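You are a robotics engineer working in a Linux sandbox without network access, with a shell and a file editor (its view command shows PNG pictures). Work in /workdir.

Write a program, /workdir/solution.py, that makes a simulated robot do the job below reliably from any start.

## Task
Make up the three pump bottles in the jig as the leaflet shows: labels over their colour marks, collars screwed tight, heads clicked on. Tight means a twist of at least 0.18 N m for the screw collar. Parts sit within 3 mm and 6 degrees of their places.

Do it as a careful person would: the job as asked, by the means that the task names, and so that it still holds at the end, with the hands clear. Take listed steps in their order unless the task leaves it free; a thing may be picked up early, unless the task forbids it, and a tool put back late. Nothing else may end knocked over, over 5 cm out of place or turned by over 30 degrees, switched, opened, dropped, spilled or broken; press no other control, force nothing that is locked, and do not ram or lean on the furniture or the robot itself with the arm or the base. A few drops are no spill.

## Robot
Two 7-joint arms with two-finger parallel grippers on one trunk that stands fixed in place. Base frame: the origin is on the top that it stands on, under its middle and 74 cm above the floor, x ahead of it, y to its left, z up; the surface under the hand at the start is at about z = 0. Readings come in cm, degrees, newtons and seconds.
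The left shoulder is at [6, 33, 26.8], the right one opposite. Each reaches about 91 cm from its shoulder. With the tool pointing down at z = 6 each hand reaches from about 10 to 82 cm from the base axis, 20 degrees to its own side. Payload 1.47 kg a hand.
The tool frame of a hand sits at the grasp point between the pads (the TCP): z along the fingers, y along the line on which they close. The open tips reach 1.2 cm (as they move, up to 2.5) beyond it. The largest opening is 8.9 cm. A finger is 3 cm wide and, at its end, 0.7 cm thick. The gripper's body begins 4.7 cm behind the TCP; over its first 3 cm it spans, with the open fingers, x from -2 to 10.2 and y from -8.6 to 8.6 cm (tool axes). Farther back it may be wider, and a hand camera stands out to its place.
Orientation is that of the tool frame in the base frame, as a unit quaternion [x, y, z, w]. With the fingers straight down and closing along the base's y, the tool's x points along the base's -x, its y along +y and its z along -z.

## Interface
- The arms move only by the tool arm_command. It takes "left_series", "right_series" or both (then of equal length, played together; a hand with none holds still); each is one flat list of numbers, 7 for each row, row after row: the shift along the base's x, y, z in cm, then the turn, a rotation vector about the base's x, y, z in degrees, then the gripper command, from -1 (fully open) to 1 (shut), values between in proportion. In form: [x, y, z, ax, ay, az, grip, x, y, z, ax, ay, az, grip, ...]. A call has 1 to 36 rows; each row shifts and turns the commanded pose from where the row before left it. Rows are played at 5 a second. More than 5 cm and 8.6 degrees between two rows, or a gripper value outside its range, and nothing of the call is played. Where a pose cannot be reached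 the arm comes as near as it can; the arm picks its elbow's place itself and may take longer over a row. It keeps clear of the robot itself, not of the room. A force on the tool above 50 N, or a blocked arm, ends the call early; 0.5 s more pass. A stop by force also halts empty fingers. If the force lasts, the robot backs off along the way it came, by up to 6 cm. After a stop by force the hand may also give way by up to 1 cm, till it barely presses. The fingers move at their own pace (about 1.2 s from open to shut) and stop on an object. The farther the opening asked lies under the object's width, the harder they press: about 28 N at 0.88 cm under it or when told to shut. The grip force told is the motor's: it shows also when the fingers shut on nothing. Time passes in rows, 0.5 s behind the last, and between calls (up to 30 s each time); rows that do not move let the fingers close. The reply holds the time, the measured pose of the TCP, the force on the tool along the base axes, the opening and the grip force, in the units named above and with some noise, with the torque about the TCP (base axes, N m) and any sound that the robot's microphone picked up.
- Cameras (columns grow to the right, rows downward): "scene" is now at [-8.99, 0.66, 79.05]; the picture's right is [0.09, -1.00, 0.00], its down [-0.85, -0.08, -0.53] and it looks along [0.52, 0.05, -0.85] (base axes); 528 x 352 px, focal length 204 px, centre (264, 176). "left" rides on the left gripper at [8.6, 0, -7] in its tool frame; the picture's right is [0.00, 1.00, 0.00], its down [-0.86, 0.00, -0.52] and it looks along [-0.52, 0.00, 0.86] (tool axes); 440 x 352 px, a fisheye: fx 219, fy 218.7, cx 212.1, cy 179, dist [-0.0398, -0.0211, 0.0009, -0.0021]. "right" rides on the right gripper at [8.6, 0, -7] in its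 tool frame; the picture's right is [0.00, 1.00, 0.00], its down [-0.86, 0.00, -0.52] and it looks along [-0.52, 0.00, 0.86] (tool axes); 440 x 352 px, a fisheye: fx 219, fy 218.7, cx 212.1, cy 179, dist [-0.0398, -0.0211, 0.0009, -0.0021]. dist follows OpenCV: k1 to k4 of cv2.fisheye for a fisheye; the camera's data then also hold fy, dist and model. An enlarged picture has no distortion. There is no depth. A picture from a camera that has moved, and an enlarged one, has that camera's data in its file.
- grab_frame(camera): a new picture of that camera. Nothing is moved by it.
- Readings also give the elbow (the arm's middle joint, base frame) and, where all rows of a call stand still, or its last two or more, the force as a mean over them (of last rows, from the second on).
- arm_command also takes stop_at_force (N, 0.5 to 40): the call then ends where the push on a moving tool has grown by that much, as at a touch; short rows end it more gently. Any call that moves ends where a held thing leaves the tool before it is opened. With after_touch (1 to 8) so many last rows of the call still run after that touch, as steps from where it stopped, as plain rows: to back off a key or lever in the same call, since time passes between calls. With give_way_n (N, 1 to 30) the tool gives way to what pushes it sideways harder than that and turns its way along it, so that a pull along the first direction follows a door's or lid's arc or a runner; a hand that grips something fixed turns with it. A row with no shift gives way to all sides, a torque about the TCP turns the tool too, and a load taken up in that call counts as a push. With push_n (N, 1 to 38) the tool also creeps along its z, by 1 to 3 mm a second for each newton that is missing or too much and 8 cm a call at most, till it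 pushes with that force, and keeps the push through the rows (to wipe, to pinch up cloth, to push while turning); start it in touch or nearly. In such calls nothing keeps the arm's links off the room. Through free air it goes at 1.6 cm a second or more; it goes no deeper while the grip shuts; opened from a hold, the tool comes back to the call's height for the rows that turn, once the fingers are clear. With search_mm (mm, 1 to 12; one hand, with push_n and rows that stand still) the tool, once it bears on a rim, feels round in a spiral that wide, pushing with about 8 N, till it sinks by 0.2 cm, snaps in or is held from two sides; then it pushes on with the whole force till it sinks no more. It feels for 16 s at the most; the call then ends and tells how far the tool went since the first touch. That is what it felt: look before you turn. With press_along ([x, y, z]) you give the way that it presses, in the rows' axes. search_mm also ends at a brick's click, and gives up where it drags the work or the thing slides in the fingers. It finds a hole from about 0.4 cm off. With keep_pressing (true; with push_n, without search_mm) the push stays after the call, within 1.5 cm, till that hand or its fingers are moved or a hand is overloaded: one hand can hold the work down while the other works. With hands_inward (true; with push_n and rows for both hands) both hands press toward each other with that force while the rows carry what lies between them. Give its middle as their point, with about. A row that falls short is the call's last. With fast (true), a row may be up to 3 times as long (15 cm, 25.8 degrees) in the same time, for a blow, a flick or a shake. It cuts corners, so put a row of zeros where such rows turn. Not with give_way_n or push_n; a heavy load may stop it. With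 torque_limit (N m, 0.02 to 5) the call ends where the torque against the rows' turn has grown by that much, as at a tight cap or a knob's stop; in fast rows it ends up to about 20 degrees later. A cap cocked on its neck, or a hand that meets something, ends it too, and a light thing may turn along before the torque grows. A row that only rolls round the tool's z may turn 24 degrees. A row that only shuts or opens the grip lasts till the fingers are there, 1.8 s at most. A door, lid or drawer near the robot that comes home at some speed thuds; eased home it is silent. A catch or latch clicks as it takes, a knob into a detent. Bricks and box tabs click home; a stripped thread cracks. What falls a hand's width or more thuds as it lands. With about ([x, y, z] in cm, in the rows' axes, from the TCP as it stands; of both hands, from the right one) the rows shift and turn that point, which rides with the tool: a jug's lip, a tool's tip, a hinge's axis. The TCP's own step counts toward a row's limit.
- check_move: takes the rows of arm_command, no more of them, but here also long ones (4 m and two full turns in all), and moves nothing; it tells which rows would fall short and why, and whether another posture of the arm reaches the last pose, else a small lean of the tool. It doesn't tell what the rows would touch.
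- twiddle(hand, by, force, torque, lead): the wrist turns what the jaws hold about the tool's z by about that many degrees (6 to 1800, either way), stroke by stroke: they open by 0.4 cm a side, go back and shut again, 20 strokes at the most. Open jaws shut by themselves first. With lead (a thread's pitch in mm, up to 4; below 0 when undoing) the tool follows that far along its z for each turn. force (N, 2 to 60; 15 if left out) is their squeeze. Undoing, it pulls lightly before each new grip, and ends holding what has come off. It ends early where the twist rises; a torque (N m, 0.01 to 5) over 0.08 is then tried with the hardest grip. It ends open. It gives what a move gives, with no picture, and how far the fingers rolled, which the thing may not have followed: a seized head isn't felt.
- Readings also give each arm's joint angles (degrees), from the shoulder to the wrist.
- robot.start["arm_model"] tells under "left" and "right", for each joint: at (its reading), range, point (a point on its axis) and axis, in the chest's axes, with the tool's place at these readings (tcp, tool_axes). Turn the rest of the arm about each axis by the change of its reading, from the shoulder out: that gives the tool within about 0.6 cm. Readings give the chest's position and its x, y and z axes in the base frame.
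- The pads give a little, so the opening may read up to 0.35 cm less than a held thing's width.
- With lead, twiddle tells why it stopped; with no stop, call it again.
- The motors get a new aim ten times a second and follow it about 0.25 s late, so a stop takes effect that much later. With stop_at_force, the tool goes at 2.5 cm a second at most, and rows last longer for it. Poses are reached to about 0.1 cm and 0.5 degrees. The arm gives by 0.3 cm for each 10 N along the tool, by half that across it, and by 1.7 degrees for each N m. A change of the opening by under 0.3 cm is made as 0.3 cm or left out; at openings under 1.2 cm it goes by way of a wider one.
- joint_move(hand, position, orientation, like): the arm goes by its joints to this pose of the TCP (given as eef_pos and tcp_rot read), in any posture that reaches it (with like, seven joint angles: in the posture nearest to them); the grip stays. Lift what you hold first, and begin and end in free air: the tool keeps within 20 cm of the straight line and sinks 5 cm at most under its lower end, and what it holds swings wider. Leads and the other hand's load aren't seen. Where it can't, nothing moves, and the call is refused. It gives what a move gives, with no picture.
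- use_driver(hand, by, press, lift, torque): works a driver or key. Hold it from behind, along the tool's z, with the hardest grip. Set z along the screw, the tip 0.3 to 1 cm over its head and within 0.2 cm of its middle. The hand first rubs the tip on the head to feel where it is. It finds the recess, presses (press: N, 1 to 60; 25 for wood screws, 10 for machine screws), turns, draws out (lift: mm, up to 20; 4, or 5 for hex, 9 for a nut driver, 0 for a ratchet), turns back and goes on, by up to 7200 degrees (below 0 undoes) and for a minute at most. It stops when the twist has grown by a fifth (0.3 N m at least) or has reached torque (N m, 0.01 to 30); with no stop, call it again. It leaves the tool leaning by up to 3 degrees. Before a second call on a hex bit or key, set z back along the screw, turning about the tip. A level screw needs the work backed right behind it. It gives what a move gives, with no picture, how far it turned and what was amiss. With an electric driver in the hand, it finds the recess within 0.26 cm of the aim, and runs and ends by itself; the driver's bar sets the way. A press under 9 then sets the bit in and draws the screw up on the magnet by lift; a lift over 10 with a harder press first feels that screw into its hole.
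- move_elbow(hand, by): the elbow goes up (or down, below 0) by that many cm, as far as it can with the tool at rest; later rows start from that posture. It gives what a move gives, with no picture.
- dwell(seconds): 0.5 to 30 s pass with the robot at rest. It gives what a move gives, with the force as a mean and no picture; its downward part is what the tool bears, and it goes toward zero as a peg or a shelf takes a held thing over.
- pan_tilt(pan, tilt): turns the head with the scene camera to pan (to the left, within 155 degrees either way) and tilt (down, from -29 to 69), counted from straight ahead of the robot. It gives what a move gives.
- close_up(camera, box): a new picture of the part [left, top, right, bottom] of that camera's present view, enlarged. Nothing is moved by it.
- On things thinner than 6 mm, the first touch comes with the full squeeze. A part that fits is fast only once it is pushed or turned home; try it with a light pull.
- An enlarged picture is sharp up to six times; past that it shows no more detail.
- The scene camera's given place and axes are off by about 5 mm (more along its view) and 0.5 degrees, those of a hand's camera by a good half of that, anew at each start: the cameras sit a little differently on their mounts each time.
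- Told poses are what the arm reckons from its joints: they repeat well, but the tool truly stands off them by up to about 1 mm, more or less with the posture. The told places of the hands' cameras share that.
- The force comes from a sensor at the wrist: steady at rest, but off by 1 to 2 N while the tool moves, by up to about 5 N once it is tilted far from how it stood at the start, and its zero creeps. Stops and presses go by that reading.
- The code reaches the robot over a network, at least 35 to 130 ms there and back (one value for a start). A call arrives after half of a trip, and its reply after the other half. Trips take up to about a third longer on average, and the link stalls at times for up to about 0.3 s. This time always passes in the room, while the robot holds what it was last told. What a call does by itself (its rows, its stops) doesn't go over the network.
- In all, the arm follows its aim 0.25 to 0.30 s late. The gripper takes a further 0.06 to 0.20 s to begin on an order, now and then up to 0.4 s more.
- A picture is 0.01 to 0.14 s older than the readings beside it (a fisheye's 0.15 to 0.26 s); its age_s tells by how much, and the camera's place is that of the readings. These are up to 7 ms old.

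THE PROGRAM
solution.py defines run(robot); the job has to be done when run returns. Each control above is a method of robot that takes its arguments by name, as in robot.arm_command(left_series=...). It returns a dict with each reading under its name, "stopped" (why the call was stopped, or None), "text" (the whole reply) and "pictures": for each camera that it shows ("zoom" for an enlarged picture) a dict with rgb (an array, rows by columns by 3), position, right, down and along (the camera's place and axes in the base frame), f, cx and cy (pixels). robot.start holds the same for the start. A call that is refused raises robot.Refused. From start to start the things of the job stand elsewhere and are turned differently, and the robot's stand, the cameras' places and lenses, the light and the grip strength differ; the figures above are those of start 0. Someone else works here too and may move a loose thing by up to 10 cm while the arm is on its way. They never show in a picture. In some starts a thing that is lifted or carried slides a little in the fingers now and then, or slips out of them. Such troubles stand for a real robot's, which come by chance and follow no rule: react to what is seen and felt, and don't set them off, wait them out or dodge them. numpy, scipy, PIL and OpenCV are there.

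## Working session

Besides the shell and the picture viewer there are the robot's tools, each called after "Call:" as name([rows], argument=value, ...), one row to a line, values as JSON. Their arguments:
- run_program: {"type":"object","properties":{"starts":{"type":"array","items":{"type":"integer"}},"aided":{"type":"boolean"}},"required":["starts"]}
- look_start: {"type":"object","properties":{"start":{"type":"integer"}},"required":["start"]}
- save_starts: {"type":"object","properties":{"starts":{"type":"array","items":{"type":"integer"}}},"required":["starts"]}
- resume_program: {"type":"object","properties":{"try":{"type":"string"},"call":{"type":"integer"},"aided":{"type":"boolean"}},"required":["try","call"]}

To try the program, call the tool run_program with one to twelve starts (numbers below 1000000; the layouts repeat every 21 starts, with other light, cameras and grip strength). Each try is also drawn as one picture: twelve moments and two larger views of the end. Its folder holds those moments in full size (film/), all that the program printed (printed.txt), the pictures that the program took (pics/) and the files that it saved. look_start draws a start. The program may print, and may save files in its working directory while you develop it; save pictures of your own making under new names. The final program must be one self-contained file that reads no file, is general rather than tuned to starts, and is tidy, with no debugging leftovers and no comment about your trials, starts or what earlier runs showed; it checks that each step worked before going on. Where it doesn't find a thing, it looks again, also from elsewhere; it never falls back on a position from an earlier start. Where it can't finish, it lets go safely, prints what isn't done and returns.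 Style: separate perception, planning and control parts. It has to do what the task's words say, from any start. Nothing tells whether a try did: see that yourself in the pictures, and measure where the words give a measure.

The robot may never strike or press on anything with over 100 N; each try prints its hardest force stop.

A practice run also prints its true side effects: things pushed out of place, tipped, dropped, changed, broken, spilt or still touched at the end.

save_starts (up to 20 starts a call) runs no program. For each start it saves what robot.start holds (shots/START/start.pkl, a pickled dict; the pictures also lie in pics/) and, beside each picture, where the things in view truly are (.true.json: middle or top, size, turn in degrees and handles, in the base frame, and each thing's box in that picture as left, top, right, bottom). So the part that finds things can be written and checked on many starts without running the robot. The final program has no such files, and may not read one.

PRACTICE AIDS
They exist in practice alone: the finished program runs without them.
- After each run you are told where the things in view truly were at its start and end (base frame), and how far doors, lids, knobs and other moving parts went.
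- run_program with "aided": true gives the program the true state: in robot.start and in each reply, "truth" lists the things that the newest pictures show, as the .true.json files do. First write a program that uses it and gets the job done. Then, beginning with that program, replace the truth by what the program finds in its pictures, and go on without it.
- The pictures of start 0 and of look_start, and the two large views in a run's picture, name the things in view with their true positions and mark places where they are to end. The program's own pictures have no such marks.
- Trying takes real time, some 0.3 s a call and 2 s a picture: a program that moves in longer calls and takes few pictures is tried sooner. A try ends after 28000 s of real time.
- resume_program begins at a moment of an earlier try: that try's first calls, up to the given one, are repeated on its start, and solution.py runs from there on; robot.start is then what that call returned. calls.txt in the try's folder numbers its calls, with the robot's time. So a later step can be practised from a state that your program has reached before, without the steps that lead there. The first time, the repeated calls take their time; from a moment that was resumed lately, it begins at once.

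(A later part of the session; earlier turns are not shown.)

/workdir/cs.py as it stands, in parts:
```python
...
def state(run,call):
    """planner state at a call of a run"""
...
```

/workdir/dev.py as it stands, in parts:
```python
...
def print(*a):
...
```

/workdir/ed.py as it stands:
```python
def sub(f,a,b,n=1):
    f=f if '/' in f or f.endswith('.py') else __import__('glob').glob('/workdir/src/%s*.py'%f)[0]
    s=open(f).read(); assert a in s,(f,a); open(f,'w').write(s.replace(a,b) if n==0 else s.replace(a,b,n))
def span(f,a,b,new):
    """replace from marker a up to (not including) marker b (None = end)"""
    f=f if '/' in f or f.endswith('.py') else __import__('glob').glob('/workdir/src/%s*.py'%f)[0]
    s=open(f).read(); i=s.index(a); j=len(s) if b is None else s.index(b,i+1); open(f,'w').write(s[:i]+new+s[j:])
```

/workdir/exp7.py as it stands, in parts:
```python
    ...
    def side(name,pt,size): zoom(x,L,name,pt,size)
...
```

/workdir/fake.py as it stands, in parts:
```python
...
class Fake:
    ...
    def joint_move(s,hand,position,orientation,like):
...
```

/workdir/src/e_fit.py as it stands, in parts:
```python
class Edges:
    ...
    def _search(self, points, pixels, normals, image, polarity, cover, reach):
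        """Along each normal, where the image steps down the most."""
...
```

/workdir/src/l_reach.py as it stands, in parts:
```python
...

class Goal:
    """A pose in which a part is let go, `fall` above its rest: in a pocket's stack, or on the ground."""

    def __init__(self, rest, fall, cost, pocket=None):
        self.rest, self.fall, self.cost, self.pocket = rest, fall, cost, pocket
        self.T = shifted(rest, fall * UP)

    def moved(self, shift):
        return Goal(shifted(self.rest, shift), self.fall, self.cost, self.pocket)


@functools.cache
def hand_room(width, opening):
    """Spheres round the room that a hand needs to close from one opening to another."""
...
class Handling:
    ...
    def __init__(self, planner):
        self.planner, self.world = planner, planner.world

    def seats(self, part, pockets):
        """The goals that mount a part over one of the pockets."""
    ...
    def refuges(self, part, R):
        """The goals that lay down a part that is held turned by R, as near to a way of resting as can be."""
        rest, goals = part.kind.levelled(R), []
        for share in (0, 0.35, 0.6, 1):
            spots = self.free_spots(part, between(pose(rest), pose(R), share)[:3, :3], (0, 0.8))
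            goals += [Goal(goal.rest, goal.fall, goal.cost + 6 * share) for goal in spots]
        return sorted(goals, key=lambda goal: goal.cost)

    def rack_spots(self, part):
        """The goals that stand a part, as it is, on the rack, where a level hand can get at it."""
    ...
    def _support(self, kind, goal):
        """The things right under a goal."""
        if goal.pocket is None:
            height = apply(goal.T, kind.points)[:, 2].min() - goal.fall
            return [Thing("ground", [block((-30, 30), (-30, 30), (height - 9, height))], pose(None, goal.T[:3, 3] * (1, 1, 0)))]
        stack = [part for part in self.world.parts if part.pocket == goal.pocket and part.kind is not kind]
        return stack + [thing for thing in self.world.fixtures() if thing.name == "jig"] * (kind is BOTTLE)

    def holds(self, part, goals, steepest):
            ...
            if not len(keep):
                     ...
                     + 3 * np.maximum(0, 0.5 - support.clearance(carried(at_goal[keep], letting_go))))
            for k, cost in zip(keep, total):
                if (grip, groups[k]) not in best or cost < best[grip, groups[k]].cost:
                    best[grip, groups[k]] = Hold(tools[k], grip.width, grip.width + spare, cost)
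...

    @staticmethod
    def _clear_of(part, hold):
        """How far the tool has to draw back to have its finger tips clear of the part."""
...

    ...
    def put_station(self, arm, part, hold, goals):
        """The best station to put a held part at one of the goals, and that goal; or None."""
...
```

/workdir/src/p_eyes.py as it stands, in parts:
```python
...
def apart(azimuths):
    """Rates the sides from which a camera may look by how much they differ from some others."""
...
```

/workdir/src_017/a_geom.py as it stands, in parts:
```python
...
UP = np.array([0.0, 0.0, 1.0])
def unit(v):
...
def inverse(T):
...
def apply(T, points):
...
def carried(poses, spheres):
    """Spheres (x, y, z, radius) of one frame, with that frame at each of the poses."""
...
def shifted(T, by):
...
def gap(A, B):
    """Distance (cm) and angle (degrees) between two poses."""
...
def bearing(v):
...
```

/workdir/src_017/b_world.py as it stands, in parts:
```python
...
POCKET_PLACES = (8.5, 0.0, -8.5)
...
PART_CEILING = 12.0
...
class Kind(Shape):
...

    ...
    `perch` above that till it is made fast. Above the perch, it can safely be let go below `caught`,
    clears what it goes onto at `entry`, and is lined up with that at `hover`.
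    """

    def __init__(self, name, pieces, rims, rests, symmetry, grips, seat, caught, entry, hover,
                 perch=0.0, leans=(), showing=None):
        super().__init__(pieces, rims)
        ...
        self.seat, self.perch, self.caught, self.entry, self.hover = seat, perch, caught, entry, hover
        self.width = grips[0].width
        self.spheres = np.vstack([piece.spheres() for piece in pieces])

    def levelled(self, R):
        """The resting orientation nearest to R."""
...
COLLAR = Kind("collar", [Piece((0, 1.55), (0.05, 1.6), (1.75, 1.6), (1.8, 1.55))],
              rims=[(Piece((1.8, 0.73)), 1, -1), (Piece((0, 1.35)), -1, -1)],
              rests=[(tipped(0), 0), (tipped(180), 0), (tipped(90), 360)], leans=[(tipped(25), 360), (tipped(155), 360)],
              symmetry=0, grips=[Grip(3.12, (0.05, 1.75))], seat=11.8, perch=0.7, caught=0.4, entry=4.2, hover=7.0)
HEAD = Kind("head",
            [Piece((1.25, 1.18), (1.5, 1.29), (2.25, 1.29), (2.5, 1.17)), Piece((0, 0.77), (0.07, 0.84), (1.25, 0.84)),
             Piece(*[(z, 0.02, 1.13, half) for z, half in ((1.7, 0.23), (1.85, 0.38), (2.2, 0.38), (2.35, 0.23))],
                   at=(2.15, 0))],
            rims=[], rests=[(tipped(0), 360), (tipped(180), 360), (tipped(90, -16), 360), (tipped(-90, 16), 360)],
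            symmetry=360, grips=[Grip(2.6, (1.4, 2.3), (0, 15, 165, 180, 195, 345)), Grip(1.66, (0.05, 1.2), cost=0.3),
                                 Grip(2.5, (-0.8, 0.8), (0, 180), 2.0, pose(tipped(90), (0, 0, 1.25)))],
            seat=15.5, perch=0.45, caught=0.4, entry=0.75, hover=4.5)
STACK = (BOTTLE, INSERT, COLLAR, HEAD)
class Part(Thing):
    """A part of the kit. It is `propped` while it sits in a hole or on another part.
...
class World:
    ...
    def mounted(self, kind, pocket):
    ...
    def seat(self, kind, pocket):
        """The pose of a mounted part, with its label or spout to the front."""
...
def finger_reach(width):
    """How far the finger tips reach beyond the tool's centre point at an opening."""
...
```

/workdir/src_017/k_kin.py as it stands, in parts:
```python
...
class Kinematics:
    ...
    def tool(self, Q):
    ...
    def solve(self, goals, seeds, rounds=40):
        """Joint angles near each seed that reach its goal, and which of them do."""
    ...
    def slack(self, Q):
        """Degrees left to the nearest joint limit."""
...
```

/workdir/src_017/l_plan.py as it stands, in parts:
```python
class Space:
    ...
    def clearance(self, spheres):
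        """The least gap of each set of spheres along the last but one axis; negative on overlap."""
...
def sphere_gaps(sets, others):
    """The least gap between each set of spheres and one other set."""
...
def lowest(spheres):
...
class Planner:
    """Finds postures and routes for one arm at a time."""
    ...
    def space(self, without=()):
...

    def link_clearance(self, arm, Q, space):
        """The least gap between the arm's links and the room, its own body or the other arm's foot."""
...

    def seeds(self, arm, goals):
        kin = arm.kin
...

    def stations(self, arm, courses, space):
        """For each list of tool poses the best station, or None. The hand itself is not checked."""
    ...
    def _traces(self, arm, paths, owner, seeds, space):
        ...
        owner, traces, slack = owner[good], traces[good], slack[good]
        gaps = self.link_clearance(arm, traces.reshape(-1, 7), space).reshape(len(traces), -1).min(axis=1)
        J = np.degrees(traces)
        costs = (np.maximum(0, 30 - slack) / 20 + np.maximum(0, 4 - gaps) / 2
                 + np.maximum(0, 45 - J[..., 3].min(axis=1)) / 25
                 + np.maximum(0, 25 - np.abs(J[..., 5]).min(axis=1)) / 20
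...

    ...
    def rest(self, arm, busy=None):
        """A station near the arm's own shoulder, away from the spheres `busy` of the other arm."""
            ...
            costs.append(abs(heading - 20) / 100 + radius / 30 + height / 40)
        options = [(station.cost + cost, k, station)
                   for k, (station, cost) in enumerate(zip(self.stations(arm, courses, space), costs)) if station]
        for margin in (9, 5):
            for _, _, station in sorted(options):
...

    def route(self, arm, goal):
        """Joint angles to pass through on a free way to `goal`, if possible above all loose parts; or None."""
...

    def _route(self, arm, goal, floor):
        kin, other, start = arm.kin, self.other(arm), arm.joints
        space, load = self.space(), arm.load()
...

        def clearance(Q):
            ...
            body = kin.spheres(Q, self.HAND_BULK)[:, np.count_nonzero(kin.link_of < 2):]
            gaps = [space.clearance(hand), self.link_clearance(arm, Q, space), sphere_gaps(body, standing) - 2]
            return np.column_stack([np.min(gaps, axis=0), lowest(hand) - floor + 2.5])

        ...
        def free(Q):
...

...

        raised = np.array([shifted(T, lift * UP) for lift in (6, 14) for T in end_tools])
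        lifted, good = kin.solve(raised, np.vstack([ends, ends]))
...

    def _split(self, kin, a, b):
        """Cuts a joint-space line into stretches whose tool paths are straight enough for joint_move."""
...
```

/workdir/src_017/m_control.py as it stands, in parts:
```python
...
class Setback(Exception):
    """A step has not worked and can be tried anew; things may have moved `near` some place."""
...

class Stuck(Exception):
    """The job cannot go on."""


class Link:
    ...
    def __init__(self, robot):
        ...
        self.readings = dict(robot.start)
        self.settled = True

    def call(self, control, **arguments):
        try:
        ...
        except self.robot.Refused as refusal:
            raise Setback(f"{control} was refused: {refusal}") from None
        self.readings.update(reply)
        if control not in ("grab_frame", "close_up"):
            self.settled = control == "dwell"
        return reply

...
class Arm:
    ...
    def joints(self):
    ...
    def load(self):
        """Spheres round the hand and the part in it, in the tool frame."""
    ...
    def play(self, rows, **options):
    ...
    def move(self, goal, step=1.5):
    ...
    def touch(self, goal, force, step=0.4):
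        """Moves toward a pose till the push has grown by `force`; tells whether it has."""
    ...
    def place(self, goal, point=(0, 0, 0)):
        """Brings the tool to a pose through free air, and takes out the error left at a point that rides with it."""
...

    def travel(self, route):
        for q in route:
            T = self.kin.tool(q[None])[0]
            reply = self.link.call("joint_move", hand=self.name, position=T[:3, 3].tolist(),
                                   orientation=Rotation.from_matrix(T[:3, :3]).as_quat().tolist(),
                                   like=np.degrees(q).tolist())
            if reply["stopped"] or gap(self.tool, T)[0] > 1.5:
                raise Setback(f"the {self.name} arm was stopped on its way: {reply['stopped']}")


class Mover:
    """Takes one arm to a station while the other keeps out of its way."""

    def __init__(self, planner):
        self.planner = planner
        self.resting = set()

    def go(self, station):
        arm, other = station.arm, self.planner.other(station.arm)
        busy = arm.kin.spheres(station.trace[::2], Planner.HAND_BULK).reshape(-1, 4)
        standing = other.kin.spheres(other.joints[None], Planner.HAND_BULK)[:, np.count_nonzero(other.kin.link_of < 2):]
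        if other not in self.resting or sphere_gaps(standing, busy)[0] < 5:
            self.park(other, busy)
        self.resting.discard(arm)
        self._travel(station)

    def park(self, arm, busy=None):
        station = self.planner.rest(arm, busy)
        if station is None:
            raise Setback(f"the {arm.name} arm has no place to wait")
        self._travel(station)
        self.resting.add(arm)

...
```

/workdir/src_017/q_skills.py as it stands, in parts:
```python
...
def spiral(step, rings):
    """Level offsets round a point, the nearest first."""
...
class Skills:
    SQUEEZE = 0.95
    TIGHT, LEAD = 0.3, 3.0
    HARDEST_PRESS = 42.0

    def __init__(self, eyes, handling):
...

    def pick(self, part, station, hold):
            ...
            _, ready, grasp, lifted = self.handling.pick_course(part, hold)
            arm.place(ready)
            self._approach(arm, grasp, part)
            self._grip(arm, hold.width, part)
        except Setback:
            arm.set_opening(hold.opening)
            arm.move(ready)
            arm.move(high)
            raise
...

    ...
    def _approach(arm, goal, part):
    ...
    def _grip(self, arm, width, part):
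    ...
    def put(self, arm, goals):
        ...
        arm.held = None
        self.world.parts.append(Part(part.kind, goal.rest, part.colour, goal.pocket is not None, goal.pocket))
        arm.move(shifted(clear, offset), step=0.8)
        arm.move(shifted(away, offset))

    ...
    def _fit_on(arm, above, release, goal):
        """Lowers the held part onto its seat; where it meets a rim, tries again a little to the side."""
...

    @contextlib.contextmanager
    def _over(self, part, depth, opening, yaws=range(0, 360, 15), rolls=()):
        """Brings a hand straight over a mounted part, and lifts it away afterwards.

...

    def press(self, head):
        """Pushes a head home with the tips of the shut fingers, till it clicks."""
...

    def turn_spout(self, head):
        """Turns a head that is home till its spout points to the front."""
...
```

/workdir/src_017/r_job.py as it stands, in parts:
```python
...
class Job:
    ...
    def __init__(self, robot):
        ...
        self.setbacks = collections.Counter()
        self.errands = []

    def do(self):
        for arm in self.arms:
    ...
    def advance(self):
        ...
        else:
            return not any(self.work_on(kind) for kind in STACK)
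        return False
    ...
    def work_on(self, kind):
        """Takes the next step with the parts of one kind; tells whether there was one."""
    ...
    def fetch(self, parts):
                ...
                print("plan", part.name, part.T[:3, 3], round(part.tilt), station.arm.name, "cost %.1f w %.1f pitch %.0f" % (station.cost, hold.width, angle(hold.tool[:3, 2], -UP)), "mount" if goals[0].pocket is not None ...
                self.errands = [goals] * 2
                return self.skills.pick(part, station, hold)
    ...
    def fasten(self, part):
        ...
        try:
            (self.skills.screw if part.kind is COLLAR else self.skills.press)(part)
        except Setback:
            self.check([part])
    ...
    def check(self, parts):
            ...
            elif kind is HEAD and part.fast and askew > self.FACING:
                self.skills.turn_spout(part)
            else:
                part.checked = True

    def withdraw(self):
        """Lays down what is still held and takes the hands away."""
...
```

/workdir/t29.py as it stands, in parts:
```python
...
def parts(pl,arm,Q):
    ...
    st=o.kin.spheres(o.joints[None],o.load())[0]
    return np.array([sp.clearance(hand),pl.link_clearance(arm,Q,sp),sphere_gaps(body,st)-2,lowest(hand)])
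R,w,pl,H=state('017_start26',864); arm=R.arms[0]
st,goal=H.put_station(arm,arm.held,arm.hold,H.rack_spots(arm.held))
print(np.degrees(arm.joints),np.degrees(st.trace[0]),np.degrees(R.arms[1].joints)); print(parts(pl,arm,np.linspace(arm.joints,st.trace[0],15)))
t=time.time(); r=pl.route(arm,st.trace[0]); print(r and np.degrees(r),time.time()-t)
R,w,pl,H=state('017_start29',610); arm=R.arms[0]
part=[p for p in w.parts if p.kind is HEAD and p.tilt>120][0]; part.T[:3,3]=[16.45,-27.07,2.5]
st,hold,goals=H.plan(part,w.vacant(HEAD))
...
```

```bash
cd /workdir && python3 - <<'EOF'
from ed import *
# ---- planner
span('l_plan','    def link_clearance','    def seeds','''    def link_gaps(self, arm, Q, space):
        """The least gaps between the arm's links and the room or its own body, and to the other arm's foot."""
        kin, other = arm.kin, self.other(arm).kin
        spheres = kin.spheres(Q, self.HAND_BULK)
        link = np.append(kin.link_of, np.full(len(self.HAND_BULK), 7))
        gaps = space.clearance(spheres[:, (link > 1) & (link < 7)])
        for outer, inner in ((link >= 5, link <= 2), (link == 7, (link == 3) | (link == 4))):
            a, b = spheres[:, outer, None], spheres[:, None, inner]
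            own = np.linalg.norm(a[..., :3] - b[..., :3], axis=-1) - a[..., 3] - b[..., 3]
            gaps = np.minimum(gaps, own.min(axis=(1, 2)) + 0.5)
        return gaps, sphere_gaps(spheres[:, link > 1], other.links[other.link_of < 2])

''')
sub('l_plan','''        gaps = self.link_clearance(arm, traces.reshape(-1, 7), space).reshape(len(traces), -1).min(axis=1)
        J = np.degrees(traces)
        costs = (np.maximum(0, 30 - slack) / 20 + np.maximum(0, 4 - gaps) / 2
''','''        gaps, to_other = (g.reshape(len(traces), -1).min(axis=1) for g in self.link_gaps(arm, traces.reshape(-1, 7), space))
        gaps, J = np.minimum(gaps, to_other - 2), np.degrees(traces)
        costs = (np.maximum(0, 30 - slack) / 20 + np.maximum(0, 4 - gaps) / 2 + np.clip(14 - to_other, 0, 6) / 2
''')
sub('l_plan','for margin in (9, 5):','for margin in (14, 9, 5, 3):')
span('l_plan','    def route(self','        kin, other, start','''    def rule_out(self, station):
        """Keeps postures like that of a station from being chosen again."""
        self.unreached[station.arm] = np.vstack([self.unreached[station.arm], station.trace[0]])

    def route(self, arm, goal, stride):
        """Joint angles to pass through on a free way to `goal`, if possible above all loose parts; or None.

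        They lie at most `stride` degrees apart.
        """
        way = self._way(arm, goal, PART_CEILING) or self._way(arm, goal, 0.0)
        return way and [q for a, b in zip(way, way[1:]) for q in self._split(arm.kin, a, b, stride)]

    def _way(self, arm, goal, floor):
''')
sub('l_plan','self.link_clearance(arm, Q, space), sphere','self.link_gaps(arm, Q, space)[0], sphere')
span('l_plan','        raised = np.array([shifted(T, lift','    @staticmethod\n    def _search','''        direct = np.linspace(start, goal, 5)
        detours = [shifted(T, lift * UP + back * unit((kin.shoulder - T[:3, 3]) * (1, 1, 0)))
                   for lift, back in ((6, 0), (14, 0), (8, 12)) for T in kin.tool(direct)]
        extra, good = kin.solve(np.array(detours), np.tile(direct, (3, 1)))
        extra, nodes, known = extra[good], ends, {}
        for spread in (0.15, 0.3, 0.5, 0.8, 0.3, None):
            extra = extra[kin.slack(extra) > 8]
            nodes = np.vstack([nodes, extra[free(extra)][:25]]) if len(extra) else nodes
            way = self._search(nodes, known, passable)
            if way or spread is None:
                return way and list(nodes[way])
            extra = self.random.normal(self.random.choice(np.vstack([direct, direct, nodes[:17]]), 80), spread)

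''')
span('l_plan','    def _split(self',None,'''    def _split(self, kin, a, b, stride):
        """Cuts a joint-space line into stretches that are short and straight enough for joint_move."""
        tools = kin.tool(np.linspace(a, b, 9))
        tips = tools[:, :3, 3]
        bend = np.linalg.norm(tips - np.linspace(tips[0], tips[-1], 9), axis=1).max()
        distance, degrees = np.sum([gap(A, B) for A, B in zip(tools, tools[1:])], axis=0)
        short = max(3 * distance, degrees, *np.degrees(np.abs(b - a))) < stride
        if short and bend < 12 and tips[:, 2].min() > min(tips[0, 2], tips[-1, 2]) - 2.5:
            return [b]
        return self._split(kin, a, (a + b) / 2, stride) + self._split(kin, (a + b) / 2, b, stride)
''')
# ---- control
sub('m_','''class Stuck(Exception):''','''class Refusal(Setback):
    """The robot has not taken an order."""


class Stuck(Exception):''')
sub('m_','raise Setback(f"{control} was refused','raise Refusal(f"{control} was refused')
sub('m_','''        self.settled = True

    def call''','''        self.settled, self.clicks = True, 0

    def call''')
sub('m_','''        self.readings.update(reply)
''','''        self.readings.update(reply)
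        self.clicks += any(sound in (reply.get("heard") or "") for sound in ("snap", "click"))
''')
span('m_','    def travel(self','class Mover','''    def travel(self, route):
        """Goes through some postures; tells whether the arm has taken each of them."""
        for q in route:
            T = self.kin.tool(q[None])[0]
            try:
                reply = self.link.call("joint_move", hand=self.name, position=T[:3, 3].tolist(),
                                       orientation=Rotation.from_matrix(T[:3, :3]).as_quat().tolist(),
                                       like=np.degrees(q).tolist())
            except Refusal:
                return False
            if reply["stopped"] or gap(self.tool, T)[0] > 1.5:
                raise Setback(f"the {self.name} arm was stopped on its way: {reply['stopped']}")
            wanted, taken = self.kin.spheres(np.array([q, self.joints]), Planner.HAND_BULK)
            if np.linalg.norm(wanted - taken, axis=1).max() > 5:
                print("other posture", np.degrees(q), np.degrees(self.joints))  # DEV
                return False
        return True


''')
span('m_','        if other not in self.resting',None,'''        if other not in self.resting or sphere_gaps(standing, busy)[0] < 6:
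            try:
                self.park(other, busy)
            except Setback:
                self.planner.rule_out(station)
                raise
        self._travel(station)

    def park(self, arm, busy=None):
        station = self.planner.rest(arm, busy)
        if station is None:
            raise Setback(f"the {arm.name} arm has no place to wait")
        self._travel(station)
        self.resting.add(arm)

    def _travel(self, station):
        arm = station.arm
        self.resting.discard(arm)
        for stride in (100, 45):
            route = self.planner.route(arm, station.trace[0], stride)
            if route and arm.travel(route):
                return
        self.planner.rule_out(station)
        raise Setback(f"the {arm.name} arm finds no free way")
''')
# ---- handling
span('l_reach','class Goal','@functools.cache\ndef hand_room','''class Goal:
    """A pose in which a part is let go, `fall` above its rest: in a pocket's stack, in a hole or on the ground."""

    def __init__(self, rest, fall, cost, pocket=None, propped=False):
        self.rest, self.fall, self.cost, self.pocket = rest, fall, cost, pocket
        self.propped = propped or pocket is not None
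        self.T = shifted(rest, fall * UP)

    def moved(self, shift):
        return Goal(shifted(self.rest, shift), self.fall, self.cost, self.pocket, self.propped)


''')
sub('l_reach','''        self.planner, self.world = planner, planner.world
''','''        self.planner, self.world = planner, planner.world
        self.failed_grasps = []
''')
sub('l_reach','''        rest, goals = part.kind.levelled(R), []
        for share''','''        rest, goals = part.kind.levelled(R), [Goal(part.T, 0, 2, propped=part.propped)]
        for share''')
sub('l_reach','"""The goals that lay down a part that is held turned by R, as near to a way of resting as can be."""','"""The goals that put back a part that is held turned by R, or lay it as near to a way of resting as can be."""')
sub('l_reach','''            for k, cost in zip(keep, total):
''','''            for T in self.failed_grasps:
                total += 1.5 * (np.linalg.norm((at_part[keep] - T)[:, :3] * (3, 3, 3, 1), axis=(1, 2)) < 1.8)
            for k, cost in zip(keep, total):
''')
# ---- kinds
sub('b_','''    clears what it goes onto at `entry`, and is lined up with that at `hover`.
''','''    clears what it goes onto at `entry`, and is lined up with that at `hover`. `pushes` are the
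    rising forces with which it is lowered onto the perch.
''')
sub('b_','perch=0.0, leans=(), showing=None):','perch=0.0, pushes=(3, 8), leans=(), showing=None):')
sub('b_','''        self.width = grips[0].width
''','''        self.pushes, self.width = pushes, grips[0].width
''')
sub('b_','seat=15.5, perch=0.45, caught=0.4, entry=0.75, hover=4.5)','seat=15.5, perch=0.45, caught=0.38, entry=0.75, hover=4.5, pushes=(3, 8, 14, 20))')
# ---- skills
sub('q_','''    TIGHT, LEAD = 0.3, 3.0
    HARDEST_PRESS = 42.0
''','''    TIGHT, STILL_TIGHT, LEAD = 0.3, 0.25, 3.0
    HARDEST_PRESS = 38.0
    GIVE = 0.06
''')
sub('q_','''            arm.place(ready)
            self._approach(arm, grasp, part)
            self._grip(arm, hold.width, part)
        except Setback:
''','''            arm.place(ready)
            self.handling.failed_grasps.append(grasp)
            self._approach(arm, grasp, part)
            self._grip(arm, hold.width, part)
            self.handling.failed_grasps.pop()
        except Setback:
''')
sub('q_','''        try:
            if goal.pocket is None:''','''        clicks = arm.link.clicks
        try:
            if goal.pocket is None:''')
sub('q_','''        self.world.parts.append(Part(part.kind, goal.rest, part.colour, goal.pocket is not None, goal.pocket))
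''','''        part = Part(part.kind, goal.rest, part.colour, goal.propped, goal.pocket)
        part.fast = part.kind is HEAD and arm.link.clicks > clicks
        self.world.parts.append(part)
''')
span('q_','    @staticmethod\n    def _fit_on','    @contextlib','''    def _fit_on(self, arm, above, release, goal):
        """Lowers the held part onto its seat; where it meets a rim, tries again a little to the side."""
        kind = arm.held.kind
        arm.move(above)
        height = max(kind.entry - goal.fall, 0)
        foot = apply(inverse(arm.hold.tool), kind.bottom * UP)
        for offset in spiral(0.15, 2):
            arm.place(shifted(release, offset + (height + 0.6) * UP), foot)
            height = self._sink(arm, shifted(release, offset), goal.fall)
            if height < kind.caught:
                return
            arm.move(shifted(arm.tool, 0.6 * UP))
        raise Setback(f"the {arm.held.name} does not go into its place")

    def _sink(self, arm, release, fall):
        """Pushes the held part down, the harder as long as it yields; returns how far above `release` it ends."""
        kind, height = arm.held.kind, math.inf
        for force in kind.pushes:
            arm.touch(shifted(release, -(0.3 + self.GIVE * force) * UP * (fall == 0)), force, step=0.3)
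            before, height = height, arm.tool[2, 3] - release[2, 3]
            print("fit", arm.held.name, (arm.tool - release)[:2, 3], force, round(height, 2), arm.force)  # DEV
            if height < kind.caught / 2 or height > max(before - 0.03, 1.5 * kind.caught):
                break
        return height

''')
span('q_','    def press(self','    def turn_spout','''    def retighten(self, collar, head):
        """Turns a collar on as far as the spout above it lets the fingers; tells whether it is tight."""
        spout, stroke = bearing(head.T[:3, 0]), 36
        yaws = (spout + stroke / 2, spout + stroke / 2 + 180)
        with self._over(collar, 1.0, COLLAR.width + 1.5, yaws, [-stroke]) as (arm, work):
            self._approach(arm, work, collar)
            self._grip(arm, COLLAR.width, collar)
            reply = arm.play([(0, 0, 0, 0, 0, -1)] * stroke, torque_limit=self.STILL_TIGHT)
            print("retighten", round(gap(arm.tool, work)[1], 1), reply["stopped"], reply[arm.name + "_wrist_torque"])  # DEV
            return "torque" in (reply["stopped"] or "")

    def press(self, head):
        """Pushes a head home with the tips of the shut fingers, which roll to and fro so that it does not jam."""
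        rolling = [(0, 0, 0, 0, 0, roll) for roll in (5, 5, -5, -5, -5, -5, 5, 5)]
        with self._over(head, 0, 0, rolls=(10, -10, 0)) as (arm, work):
            if not arm.touch(shifted(work, -1.0 * UP), 3, step=0.2):
                raise Setback("the head is not on its stem", head.middle)
            print("head touch", arm.tool[2, 3] - work[2, 3])  # DEV
            unloaded, clicks, depth = arm.force[2], arm.link.clicks, 0.0
            for _ in range(12):
                push = arm.force[2] - unloaded
                step = np.clip(self.GIVE * (self.HARDEST_PRESS - push), 0, 0.35)
                drift = np.clip(work[:2, 3] - arm.tool[:2, 3], -0.1, 0.1)
                arm.play([(*drift, -step, 0, 0, 0), *rolling * int(push > 10), np.zeros(6), np.zeros(6)])
                depth += step
                print("  press", arm.tool[:3, 3] - work[:3, 3], arm.force)  # DEV
                if arm.link.clicks > clicks:
                    break
            arm.play([(0, 0, (depth + 0.5) / 6, 0, 0, 0)] * 6)
            if arm.link.clicks == clicks:
                print("The head has not been heard to click.")

''')
# ---- job
sub('r_','''        self.errands = []
''','''        self.errands = []
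        self.jolted = set(range(len(POCKET_PLACES)))
''')
sub('r_','return not any(self.work_on(kind) for kind in STACK)','return not (any(self.work_on(kind) for kind in STACK) or self.try_collars())')
sub('r_','self.errands = [goals] * 2','self.errands = [goals] * 3')
sub('r_','''        try:
            (self.skills.screw''','''        self.jolted.add(part.pocket)
        try:
            (self.skills.screw''')
sub('r_','''                self.skills.turn_spout(part)
''','''                self.jolted.add(part.pocket)
                self.skills.turn_spout(part)
''')
sub('r_','''    def withdraw(self):''','''    def try_collars(self):
        """Makes sure of the collars, which work on a head can shake loose; tells whether there was one to try."""
        pockets = sorted(self.jolted)
        for pocket in pockets:
            head = self.world.mounted(HEAD, pocket)
            head.checked = False
            if self.skills.retighten(self.world.mounted(COLLAR, pocket), head):
                self.jolted.remove(pocket)
        return bool(pockets)

    def withdraw(self):''')
EOF
cat t11.py; python3 t29.py 2>&1 | grep -A6 -E "^\[\[ *[-0-9]+\.[0-9] +[-0-9.]+ +[-0-9.]+ +[0-9.]+ +[-0-9.]+ +[-0-9.]+ +[-0-9.]+\]|Error|None" | head
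```

```text
# planning dry run on true poses taken from the survey datasets
from t7 import *
import os
def worlds():
    if os.path.exists('v/worlds.pkl'): return P('v/worlds.pkl')
    out={}
    for r in RUNS:
        d=load(r); W=world_of(d); L=[]
        for p in d.parts:
            T=p.T
            if p.true['tilt']:
                Z=[v for v in d.sel('part') if np.linalg.norm(v.note[2][:2]-p.middle[:2])<.1]
                T=search_pose(W,p,W.grounded(np.array(p.true['centre'],float)),Z).T
            L.append((p.kind.name,p.colour,T))
        out[int(r[9:])]=(W.bench,W.leaflet,L)
    pickle.dump(out,open('v/worlds.pkl','wb')); return out
K={k.name:k for k in STACK}
def setup(n):
    b,l,L=worlds()[n]; W=World(b,l); W.doubt=0; W.surveyed=True; W.marks=COLOURS
    W.parts=[Part(K[k],T,c) for k,c,T in L]
    link=Link(Stub(P(f'shots/{n}/start.pkl'))); arms=[Arm(link,h) for h in('left','right')]
    pl=Planner(W,arms); return W,pl,Handling(pl)
def desc(part,st,hold,put):
    g=st.poses[2]; r=put[0].poses[1]
    return '%s cost %.1f hold %.1f w%.1f/%.1f pitch %.0f tilt %.0f az %.0f tip %s | put %.1f pocket %s tilt %.0f az %.0f yaw %.0f'%(st.arm.name[0],st.cost,hold.cost,hold.width,hold.opening,angle(hold.tool[:3,2],-UP),angle(g[:3,2],-UP),bearing(g[:3,2]),apply(hold.tool,(0,0,finger_reach(hold.width))),put[0].cost,put[1].pocket,angle(r[:3,2],-UP),bearing(r[:3,2]),wrap(bearing(put[1].T[:3,0])-180))
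if __name__=='__main__':
  for n in map(int,sys.argv[1:]):
    W,pl,H=setup(n); tt=0
    for kind in STACK:
        for part in sorted(W.loose(kind),key=lambda p:-p.tilt):
          pockets=[k for k in range(3) if not W.mounted(kind,k) and (kind is not BOTTLE or W.marks[k]==part.colour)]; k=pockets[0]
          for step in range(4):
            t0=time.process_time(); where='%d %s t%.0f %s'%(n,part.name,part.tilt,(part.middle-W.bench[:3,3])[:2].round())
            r=H.plan(part,pockets); tt+=time.process_time()-t0
            if not r: print(where,'NO PLAN'); break
            put=H.put_station(r[0].arm,part,r[1],r[2]); g=put[1]
            if r[0].cost>4.5 or part.tilt>35 or g.pocket is None: print(where,desc(part,*r[:2],put),'fall',g.fall,'%.0fs'%(time.process_time()-t0))
            if g.pocket is not None: k=g.pocket; break
            part.T=kind.laid(kind.levelled(g.T[:3,:3]),W.grounded(apply(g.T,kind.middle)))
          part.T=W.seat(kind,k); part.pocket=k
          if kind is COLLAR:
                s=H.overhead_station(part,14.9,range(0,360,15),(125,0,-125,0),4.7)
                if not s or s.cost>2.5: print(where,'screw',s and s.cost)
    print(n,'cpu %.0f'%tt)
AttributeError: 'Planner' object has no attribute 'link_clearance'
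```

```bash
cd /workdir && python3 - <<'EOF'
from ed import *
span('q_','''            arm.play([(0, 0, (depth + 0.5)''','    def turn_spout','''            rise = arm.tool[2, 3] - finger_reach(0) - HEAD.top - self.world.seat(HEAD, head.pocket)[2, 3]
            arm.play([(0, 0, (depth + 0.5) / 6, 0, 0, 0)] * 6)
            print("pressed", round(rise, 2), arm.link.clicks - clicks)  # DEV
            if arm.link.clicks == clicks and rise > 0.15:
                raise Setback("the head does not click home")

''')
EOF
sed -i 's/pl.link_clearance(arm,Q,sp)/pl.link_gaps(arm,Q,sp)[0]/; s/pl.route(arm,st.trace\[0\])/pl.route(arm,st.trace[0],100)/' t29.py; python3 t29.py | grep -v "^ *\[.*\..*\..*\..*\..*\..*\..*\..*\..*\..*" ; (python3 t11.py 4 8 13 > v/o1.txt & python3 t11.py 18 19 2 > v/o2.txt; wait); cat v/o1.txt v/o2.txt | cut -c1-200
```

```text
None 2.0973150730133057
[[  8.7 -36.5  -2.  139.2   6.6  61.2  24.8]
 [ 29.4 -18.8   0.7 133.6  18.2  44.2  44.1]
 [ 50.1  -1.    3.3 128.   29.8  27.2  63.4]
 [ 70.8  16.8   5.9 122.4  41.4  10.2  82.7]
 [ 70.7  29.4   2.7  90.3  19.2  60.9  83.3]] 6.107581615447998
4 green bottle t90 [11. 45.] l cost 3.8 hold 1.8 w4.4/6.2 pitch 55 tilt 35 az -92 tip [-0.   -0.9   6.17] | put 1.7 pocket None tilt 55 az -120 yaw 150 fall 0 2s
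4 head t180 [-23.  -0.] l cost 5.7 hold 4.9 w1.7/3.5 pitch 180 tilt 0 az -52 tip [-0.    0.    0.92] | put 0.4 pocket None tilt 0 az -9 yaw -180 fall 0 4s
4 head t180 [ 7. 24.] r cost 9.3 hold 4.8 w2.6/4.4 pitch 90 tilt 90 az 15 tip [ 0.53 -0.14  0.8 ] | put 2.6 pocket 2 tilt 90 az 135 yaw -30 fall 0 5s
4 head t0 [-14. -30.] l cost 5.2 hold 0.0 w2.6/4.4 pitch 0 tilt 0 az 65 tip [-0.    0.    0.75] | put 0.1 pocket 1 tilt 0 az -28 yaw 0 fall 0 1s
4 cpu 20
8 head t180 [-23. -11.] l cost 9.8 hold 5.0 w1.7/3.5 pitch 162 tilt 18 az -160 tip [ 0.09 -0.02  0.91] | put 0.3 pocket None tilt 18 az 15 yaw -180 fall 0 4s
8 head t180 [ 7. 24.] r cost 8.1 hold 4.8 w2.6/4.4 pitch 90 tilt 90 az 0 tip [0.55 0.   0.8 ] | put 1.8 pocket 2 tilt 90 az 135 yaw -45 fall 0 4s
8 cpu 19
13 pink bottle t90 [20. 29.] l cost 4.8 hold 2.1 w4.4/6.2 pitch 90 tilt 0 az -76 tip [-0.   -0.55  2.  ] | put 2.1 pocket None tilt 0 az -178 yaw 169 fall 0 2s
13 pink bottle t90 [ 8. 50.] l cost 5.4 hold 2.1 w4.4/6.2 pitch 77 tilt 13 az 79 tip [-0.   -0.89  4.71] | put 2.8 pocket None tilt 77 az -90 yaw -180 fall 0 2s
13 head t180 [ -6. -41.] r cost 6.1 hold 5.2 w1.7/3.5 pitch 145 tilt 35 az -124 tip [1.   0.27 0.27] | put 0.4 pocket None tilt 35 az -15 yaw 180 fall 0 4s
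13 head t180 [ 7. 24.] r cost 9.0 hold 4.8 w2.6/4.4 pitch 90 tilt 90 az 15 tip [ 0.53 -0.14  0.8 ] | put 2.4 pocket 2 tilt 90 az 135 yaw -30 fall 0 5s
13 cpu 20
18 head t90 [  6. -38.] r cost 11.2 hold 8.8 w2.5/4.3 pitch 90 tilt 34 az -158 tip [-1.27  0.31  1.25] | put 1.5 pocket None tilt 34 az -158 yaw -158 fall 0 2s
18 head t90 [  2. -24.] r cost 7.5 hold 5.3 w1.7/3.5 pitch 77 tilt 13 az 116 tip [ 0.06 -0.24 -0.77] | put 1.9 pocket 2 tilt 77 az 105 yaw 0 fall 0 5s
18 cpu 15
19 green bottle t90 [21. 29.] l cost 5.5 hold 1.7 w4.4/6.2 pitch 77 tilt 13 az -153 tip [-0.   -0.78  6.62] | put 2.2 pocket None tilt 77 az -90 yaw -180 fall 0 1s
19 head t180 [-23.   1.] l cost 5.8 hold 4.9 w1.7/3.5 pitch 180 tilt 0 az 28 tip [-0.   -0.    0.92] | put 0.4 pocket None tilt 0 az -13 yaw -180 fall 0 4s
19 head t180 [ 7. 30.] r cost 11.2 hold 4.8 w2.6/4.4 pitch 90 tilt 90 az 15 tip [ 0.53 -0.14  0.8 ] | put 2.5 pocket 2 tilt 90 az -30 yaw 165 fall 0 13s
19 cpu 25
2 pink bottle t90 [-12.  45.] l cost 8.7 hold 5.8 w5.6/7.4 pitch 45 tilt 45 az -87 tip [-0.55 -0.55  6.02] | put 1.5 pocket None tilt 45 az 105 yaw 60 fall 0 1s
2 cpu 9
```

```bash
cd /workdir && cat > t31.py <<'EOF'
from cs import *
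np.set_printoptions(precision=1,suppress=True,linewidth=200)
def parts(pl,arm,Q):
    kin,o=arm.kin,pl.other(arm); sp=pl.space(); hand=carried(kin.tool(Q),arm.load()); body=kin.spheres(Q,pl.HAND_BULK)[:,np.count_nonzero(kin.link_of<2):]
    st=o.kin.spheres(o.joints[None],o.load())[0]
    return np.array([sp.clearance(hand),pl.link_gaps(arm,Q,sp)[0],sphere_gaps(body,st)-2,lowest(hand)])
R,w,pl,H=state('017_start26',864); arm=R.arms[0]
st,goal=H.put_station(arm,arm.held,arm.hold,H.rack_spots(arm.held))
print(arm.tool,R.arms[1].tool[:3,3],st.poses[0], w.bench[:3,3])
old=Planner._search
def spy(nodes,known,passable,budget=120):
    r=old(nodes,known,passable,budget); print(len(nodes),len(known),[k for k,v in known.items() if v],r); spy.nodes=nodes; return r
Planner._search=staticmethod(spy)
pl._way(arm,st.trace[0],0.)
print(np.column_stack([arm.kin.tool(spy.nodes[:16])[:,:3,3],parts(pl,arm,spy.nodes[:16]).T]))
print(parts(pl,arm,np.linspace(spy.nodes[0],spy.nodes[2],8)))
EOF
python3 t31.py
```

```text
[[ -0.9   0.4   0.3  26.5]
 [  0.4   0.9  -0.1 -29. ]
 [ -0.3   0.   -1.   17.3]
 [  0.    0.    0.    1. ]] [ 40.  -33.   32.8] [[-0.7 -0.7  0.2 39.8]
 [-0.7  0.7  0.2  2.3]
 [-0.3  0.  -1.  17.9]
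 [ 0.   0.   0.   1. ]] [ 34.  -20.5  -0. ]
14 13 [] None
39 45 [(0, np.int32(15)), (np.int32(15), np.int32(14)), (np.int32(15), np.int32(23)), (np.int32(23), np.int32(1))] [0, np.int32(15), np.int32(23), np.int32(1)]
[[ 26.5 -29.   17.3   2.    5.    3.3  13.1]
 [ 39.8   2.3  17.9   3.3   5.   17.3  13.6]
 [ 32.  -22.   24.    3.2   5.    4.   19.7]
 [ 36.1 -14.2  24.3   2.8   5.    7.   20. ]
 [ 38.8  -6.   24.3   5.    5.   11.7  20. ]
 [ 39.8   2.3  23.9   5.    5.   17.7  19.6]
 [ 36.1 -14.2  32.3   5.    5.    3.5  28. ]
 [ 38.8  -6.   32.3   5.    5.   11.1  28. ]
 [ 39.8   2.3  31.9   5.    5.   18.4  27.6]
 [ 22.7 -17.6  25.3   5.    5.    4.9  21.1]
 [ 26.9 -11.1  26.    4.2   5.   10.6  21.7]
 [ 29.7  -4.1  26.3   5.    5.   15.3  22. ]
 [ 31.1   3.2  26.3   5.    5.   20.1  22. ]
 [ 30.9  10.4  25.9   5.    5.   24.7  21.6]
 [ 23.3  -6.9  11.    2.8   5.   10.4   6.4]
 [ 23.5  -5.9  11.2   3.    5.    3.7   7.3]]
[[ 2.   0.7 -0.2 -0.4 -0.4  0.7  2.3  3.2]
 [ 5.   5.   5.   5.   5.   5.   5.   5. ]
 [ 3.3  3.7  4.2  4.8  4.7  4.3  4.1  4. ]
 [13.1 14.  15.  16.  16.9 17.9 18.8 19.7]]
```

```bash
cd /workdir && python3 - <<'EOF'
from ed import *
span('l_plan','        options = [(station.cost + cost, k, station)','    def rule_out','''        load, best = arm.load(), None
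        for station, cost in zip(self.stations(arm, courses, space), costs):
            if station:
                moving = kin.spheres(station.trace[:1], load)[:, np.count_nonzero(kin.link_of < 2):]
                apart = 20.0 if busy is None else min(sphere_gaps(moving, busy)[0], 20.0)
                station.cost += cost + (20 - apart) ** 2 / 60
                if apart > 3 and space.clearance(moving)[0] > 3 and (not best or station.cost < best.cost):
                    best = station
        return best

''')
span('m_','    def go(self, station)','    def park(self','''    def go(self, station):
        arm, other = station.arm, self.planner.other(station.arm)
        busy = arm.kin.spheres(np.vstack([arm.joints, station.trace[::2]]), Planner.HAND_BULK)
        standing = other.kin.spheres(other.joints[None], Planner.HAND_BULK)[:, np.count_nonzero(other.kin.link_of < 2):]
        try:
            if other not in self.resting or sphere_gaps(standing, busy[1:].reshape(-1, 4))[0] < 8:
                self.park(other, busy.reshape(-1, 4))
            self._travel(station)
        except Setback:
            self.planner.rule_out(station)
            self.resting.discard(other)
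            raise

''')
span('m_','    def park(self',None,'''    def park(self, arm, busy=None):
        for _ in range(3):
            station = self.planner.rest(arm, busy)
            if station and self._travel(station):
                return self.resting.add(arm)
        raise Setback(f"the {arm.name} arm has no place to wait")

    def _travel(self, station):
        """Tells whether the arm has come to the station; if not, that station is not chosen again."""
        arm = station.arm
        self.resting.discard(arm)
        for stride in (100, 45):
            route = self.planner.route(arm, station.trace[0], stride)
            if route and arm.travel(route):
                return True
        self.planner.rule_out(station)
        return False
''')
span('m_','        try:\n            if other not in self.resting','    def park(self','''        if other not in self.resting or sphere_gaps(standing, busy[1:].reshape(-1, 4))[0] < 8:
            if not self.park(other, busy.reshape(-1, 4)):
                self.planner.rule_out(station)
                raise Setback(f"the {other.name} arm has no place to wait")
        if not self._travel(station):
            self.resting.discard(other)
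            raise Setback(f"the {arm.name} arm finds no free way")

''')
sub('m_','''    def park(self, arm, busy=None):
''','''    def park(self, arm, busy=None):
        """Takes an arm to a place of rest; tells whether it has come there."""
''')
sub('m_','''                return self.resting.add(arm)
        raise Setback(f"the {arm.name} arm has no place to wait")
''','''                self.resting.add(arm)
                return True
        return False
''')
EOF
sed -n '/^class Mover/,$p' src/m_control.py; cat fake.py | head -40
```

```text
class Mover:
    """Takes one arm to a station while the other keeps out of its way."""

    def __init__(self, planner):
        self.planner = planner
        self.resting = set()

    def go(self, station):
        arm, other = station.arm, self.planner.other(station.arm)
        busy = arm.kin.spheres(np.vstack([arm.joints, station.trace[::2]]), Planner.HAND_BULK)
        standing = other.kin.spheres(other.joints[None], Planner.HAND_BULK)[:, np.count_nonzero(other.kin.link_of < 2):]
        if other not in self.resting or sphere_gaps(standing, busy[1:].reshape(-1, 4))[0] < 8:
            if not self.park(other, busy.reshape(-1, 4)):
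                self.planner.rule_out(station)
                raise Setback(f"the {other.name} arm has no place to wait")
        if not self._travel(station):
            self.resting.discard(other)
            raise Setback(f"the {arm.name} arm finds no free way")

    def park(self, arm, busy=None):
        """Takes an arm to a place of rest; tells whether it has come there."""
        for _ in range(3):
            station = self.planner.rest(arm, busy)
            if station and self._travel(station):
                self.resting.add(arm)
                return True
        return False

    def _travel(self, station):
        """Tells whether the arm has come to the station; if not, that station is not chosen again."""
        arm = station.arm
        self.resting.discard(arm)
        for stride in (100, 45):
            route = self.planner.route(arm, station.trace[0], stride)
            if route and arm.travel(route):
                return True
        self.planner.rule_out(station)
        return False
# kinematic dry run without pictures
from lib import *
import os
exec(open('dev.py').read())
class Fake:
    class Refused(Exception): pass
    def __init__(s,n):
        s.start=P(f'/workdir/shots/{n}/start.pkl'); T={}
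        for c in ['scene','left','right']:
            for t in json.load(open(f'/workdir/shots/{n}/pics/000_{c}.true.json'))['things']: T[(t['name'],tuple(t['centre']))]=t
        s.start['truth']=list(T.values()); s.r=dict(s.start)
    def joint_move(s,hand,position,orientation,like):
        s.r.update({hand+'_eef_pos':position,hand+'_tcp_rot':orientation,hand+'_joint angles':like}); s.r['time']+=3; return dict(s.r)
    def dwell(s,seconds): return dict(s.r)
    def grab_frame(s,camera): return dict(s.r)
    def close_up(s,camera,box): return dict(s.r,pictures={'zoom':s.start['pictures'][camera]})
if __name__=='__main__':
    exec(open('gather.py').read()); Recorder.write=lambda s,e:None; _pack=lambda r:r
    for n in sys.argv[1:]: run(Fake(int(n)))
```

```bash
cd /workdir && ls && wc -l src/*.py && cat build.py dev.py
```

```text
build.py
cam0.py
carve.py
cs.py
dev.py
ed.py
exp1.py
exp2.py
exp3.py
exp4.py
exp5.py
exp6.py
exp7.py
exp8.py
exp9.py
exp_util.py
fake.py
gather.py
ih1.pkl
ih2.pkl
jm.pkl
kin0.py
lay.py
lib.py
meas.py
mont.py
ov.py
pics
replay.py
runs
shots
show.py
solution.py
src
src_017
start0
t1.py
t10.py
t11.py
t12.py
t13.py
t14.py
t15.py
t16.py
t17.py
t18.py
t19.py
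t2.py
t20.py
t21.py
t22.py
t23.py
t24.py
t25.py
t26.py
t27.py
t28.py
t29.py
t3.py
t30.py
t31.py
t4.py
t5.py
t6.py
t7.py
t7s.py
t8.py
t9.py
v
    96 src/a_geom.py
   315 src/b_world.py
   151 src/c_view.py
    95 src/d_colour.py
   168 src/e_fit.py
   188 src/f_find.py
   102 src/k_kin.py
   280 src/l_plan.py
   278 src/l_reach.py
   198 src/m_control.py
   217 src/p_eyes.py
   201 src/q_skills.py
   170 src/r_job.py
  2459 total
import glob,sys
src=''.join(open(f).read() for f in sorted(glob.glob('/workdir/src/*.py')))
for f in sys.argv[1:]: src+=open(f).read()
open('/workdir/solution.py','w').write(src); compile(src,'solution.py','exec'); print(len(src.splitlines()),'lines')


import pickle as _pickle, time as _time, traceback as _tb
np.set_printoptions(precision=2, suppress=True, linewidth=170)
def _pack(r):
    r = dict(r)
    if r.get('pictures'):
        r['pictures'] = {k: dict(p, rgb=cv2.imencode('.png', np.ascontiguousarray(p['rgb']))[1].tobytes()) for k, p in r['pictures'].items()}
    return r
class Recorder:
    n = 0; t = 0
    def __init__(s, robot):
        s.robot = robot; s.start = robot.start; s.Refused = robot.Refused
        s.write(('start', {}, _pack(robot.start)))
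    def write(s, e):
        with open('log.pkl', 'ab') as f: _pickle.dump(e, f)
    def note(s, *a): s.write(('note', a, None))
    def __getattr__(s, name):
        def f(**kw):
            Recorder.n += 1
            try: r = getattr(s.robot, name)(**kw)
            except s.Refused as e:
                s.write((name, kw, str(e))); print('   REFUSED', name, e); raise
            Recorder.t = r.get('time', Recorder.t)
            if r.get('heard') or r.get('stopped') and 'as was asked' not in r['stopped']: print('   ##', name, r.get('stopped'), r.get('heard'))
            if name == 'twiddle': print('   twiddle', [k for k in r['text'].split('\n') if k.startswith(('fingers', 'strokes'))], r[kw['hand'] + '_eef_pos'])
            s.write((name, kw, _pack(r))); return r
        return f
_print = print
def print(*a):
    with open('log.txt', 'a') as f: _print(Recorder.n, round(Recorder.t), *a, file=f)
def _freeze(x):
    if isinstance(x, View): return ('@view', x.call, x.camera.correction.copy(), x.camera.white)
    if isinstance(x, Part): return ('@part', x.kind.name, x.colour, x.T.copy(), x.pocket, x.fast, id(x), x.propped)
    if isinstance(x, Thing): return ('@thing', x.name, x.T.copy())
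    if isinstance(x, World): return ('@world', x.bench, x.leaflet, x.marks, _freeze(x.parts))
    if isinstance(x, (list, tuple)): return [_freeze(v) for v in x]
    if isinstance(x, dict): return {k: _freeze(v) for k, v in x.items()}
    return x.copy() if isinstance(x, np.ndarray) else x
_depth = [0]
def _spy(name):
    f = globals()[name]
    def g(*a, **k):
        if not _depth[0]:
            with open('cases.pkl', 'ab') as o: _pickle.dump((name, Recorder.n, _freeze(a), _freeze(k)), o)
        _depth[0] += 1
        try: return f(*a, **k)
        finally: _depth[0] -= 1
    globals()[name] = g
for _n in ('fit_in_hand', 'refit', 'measure', 'candidates', 'turn_to_label'): _spy(_n)
_init = View.__init__
def _init2(s, *a): _init(s, *a); s.call = Recorder.n
View.__init__ = _init2
_run = run
def run(robot):
    t0 = _time.time()
    try: _run(Recorder(robot))
    except Exception: print(_tb.format_exc()); _print('CRASH')
    print('end real %.0f cpu %.0f' % (_time.time() - t0, _time.process_time()))
```

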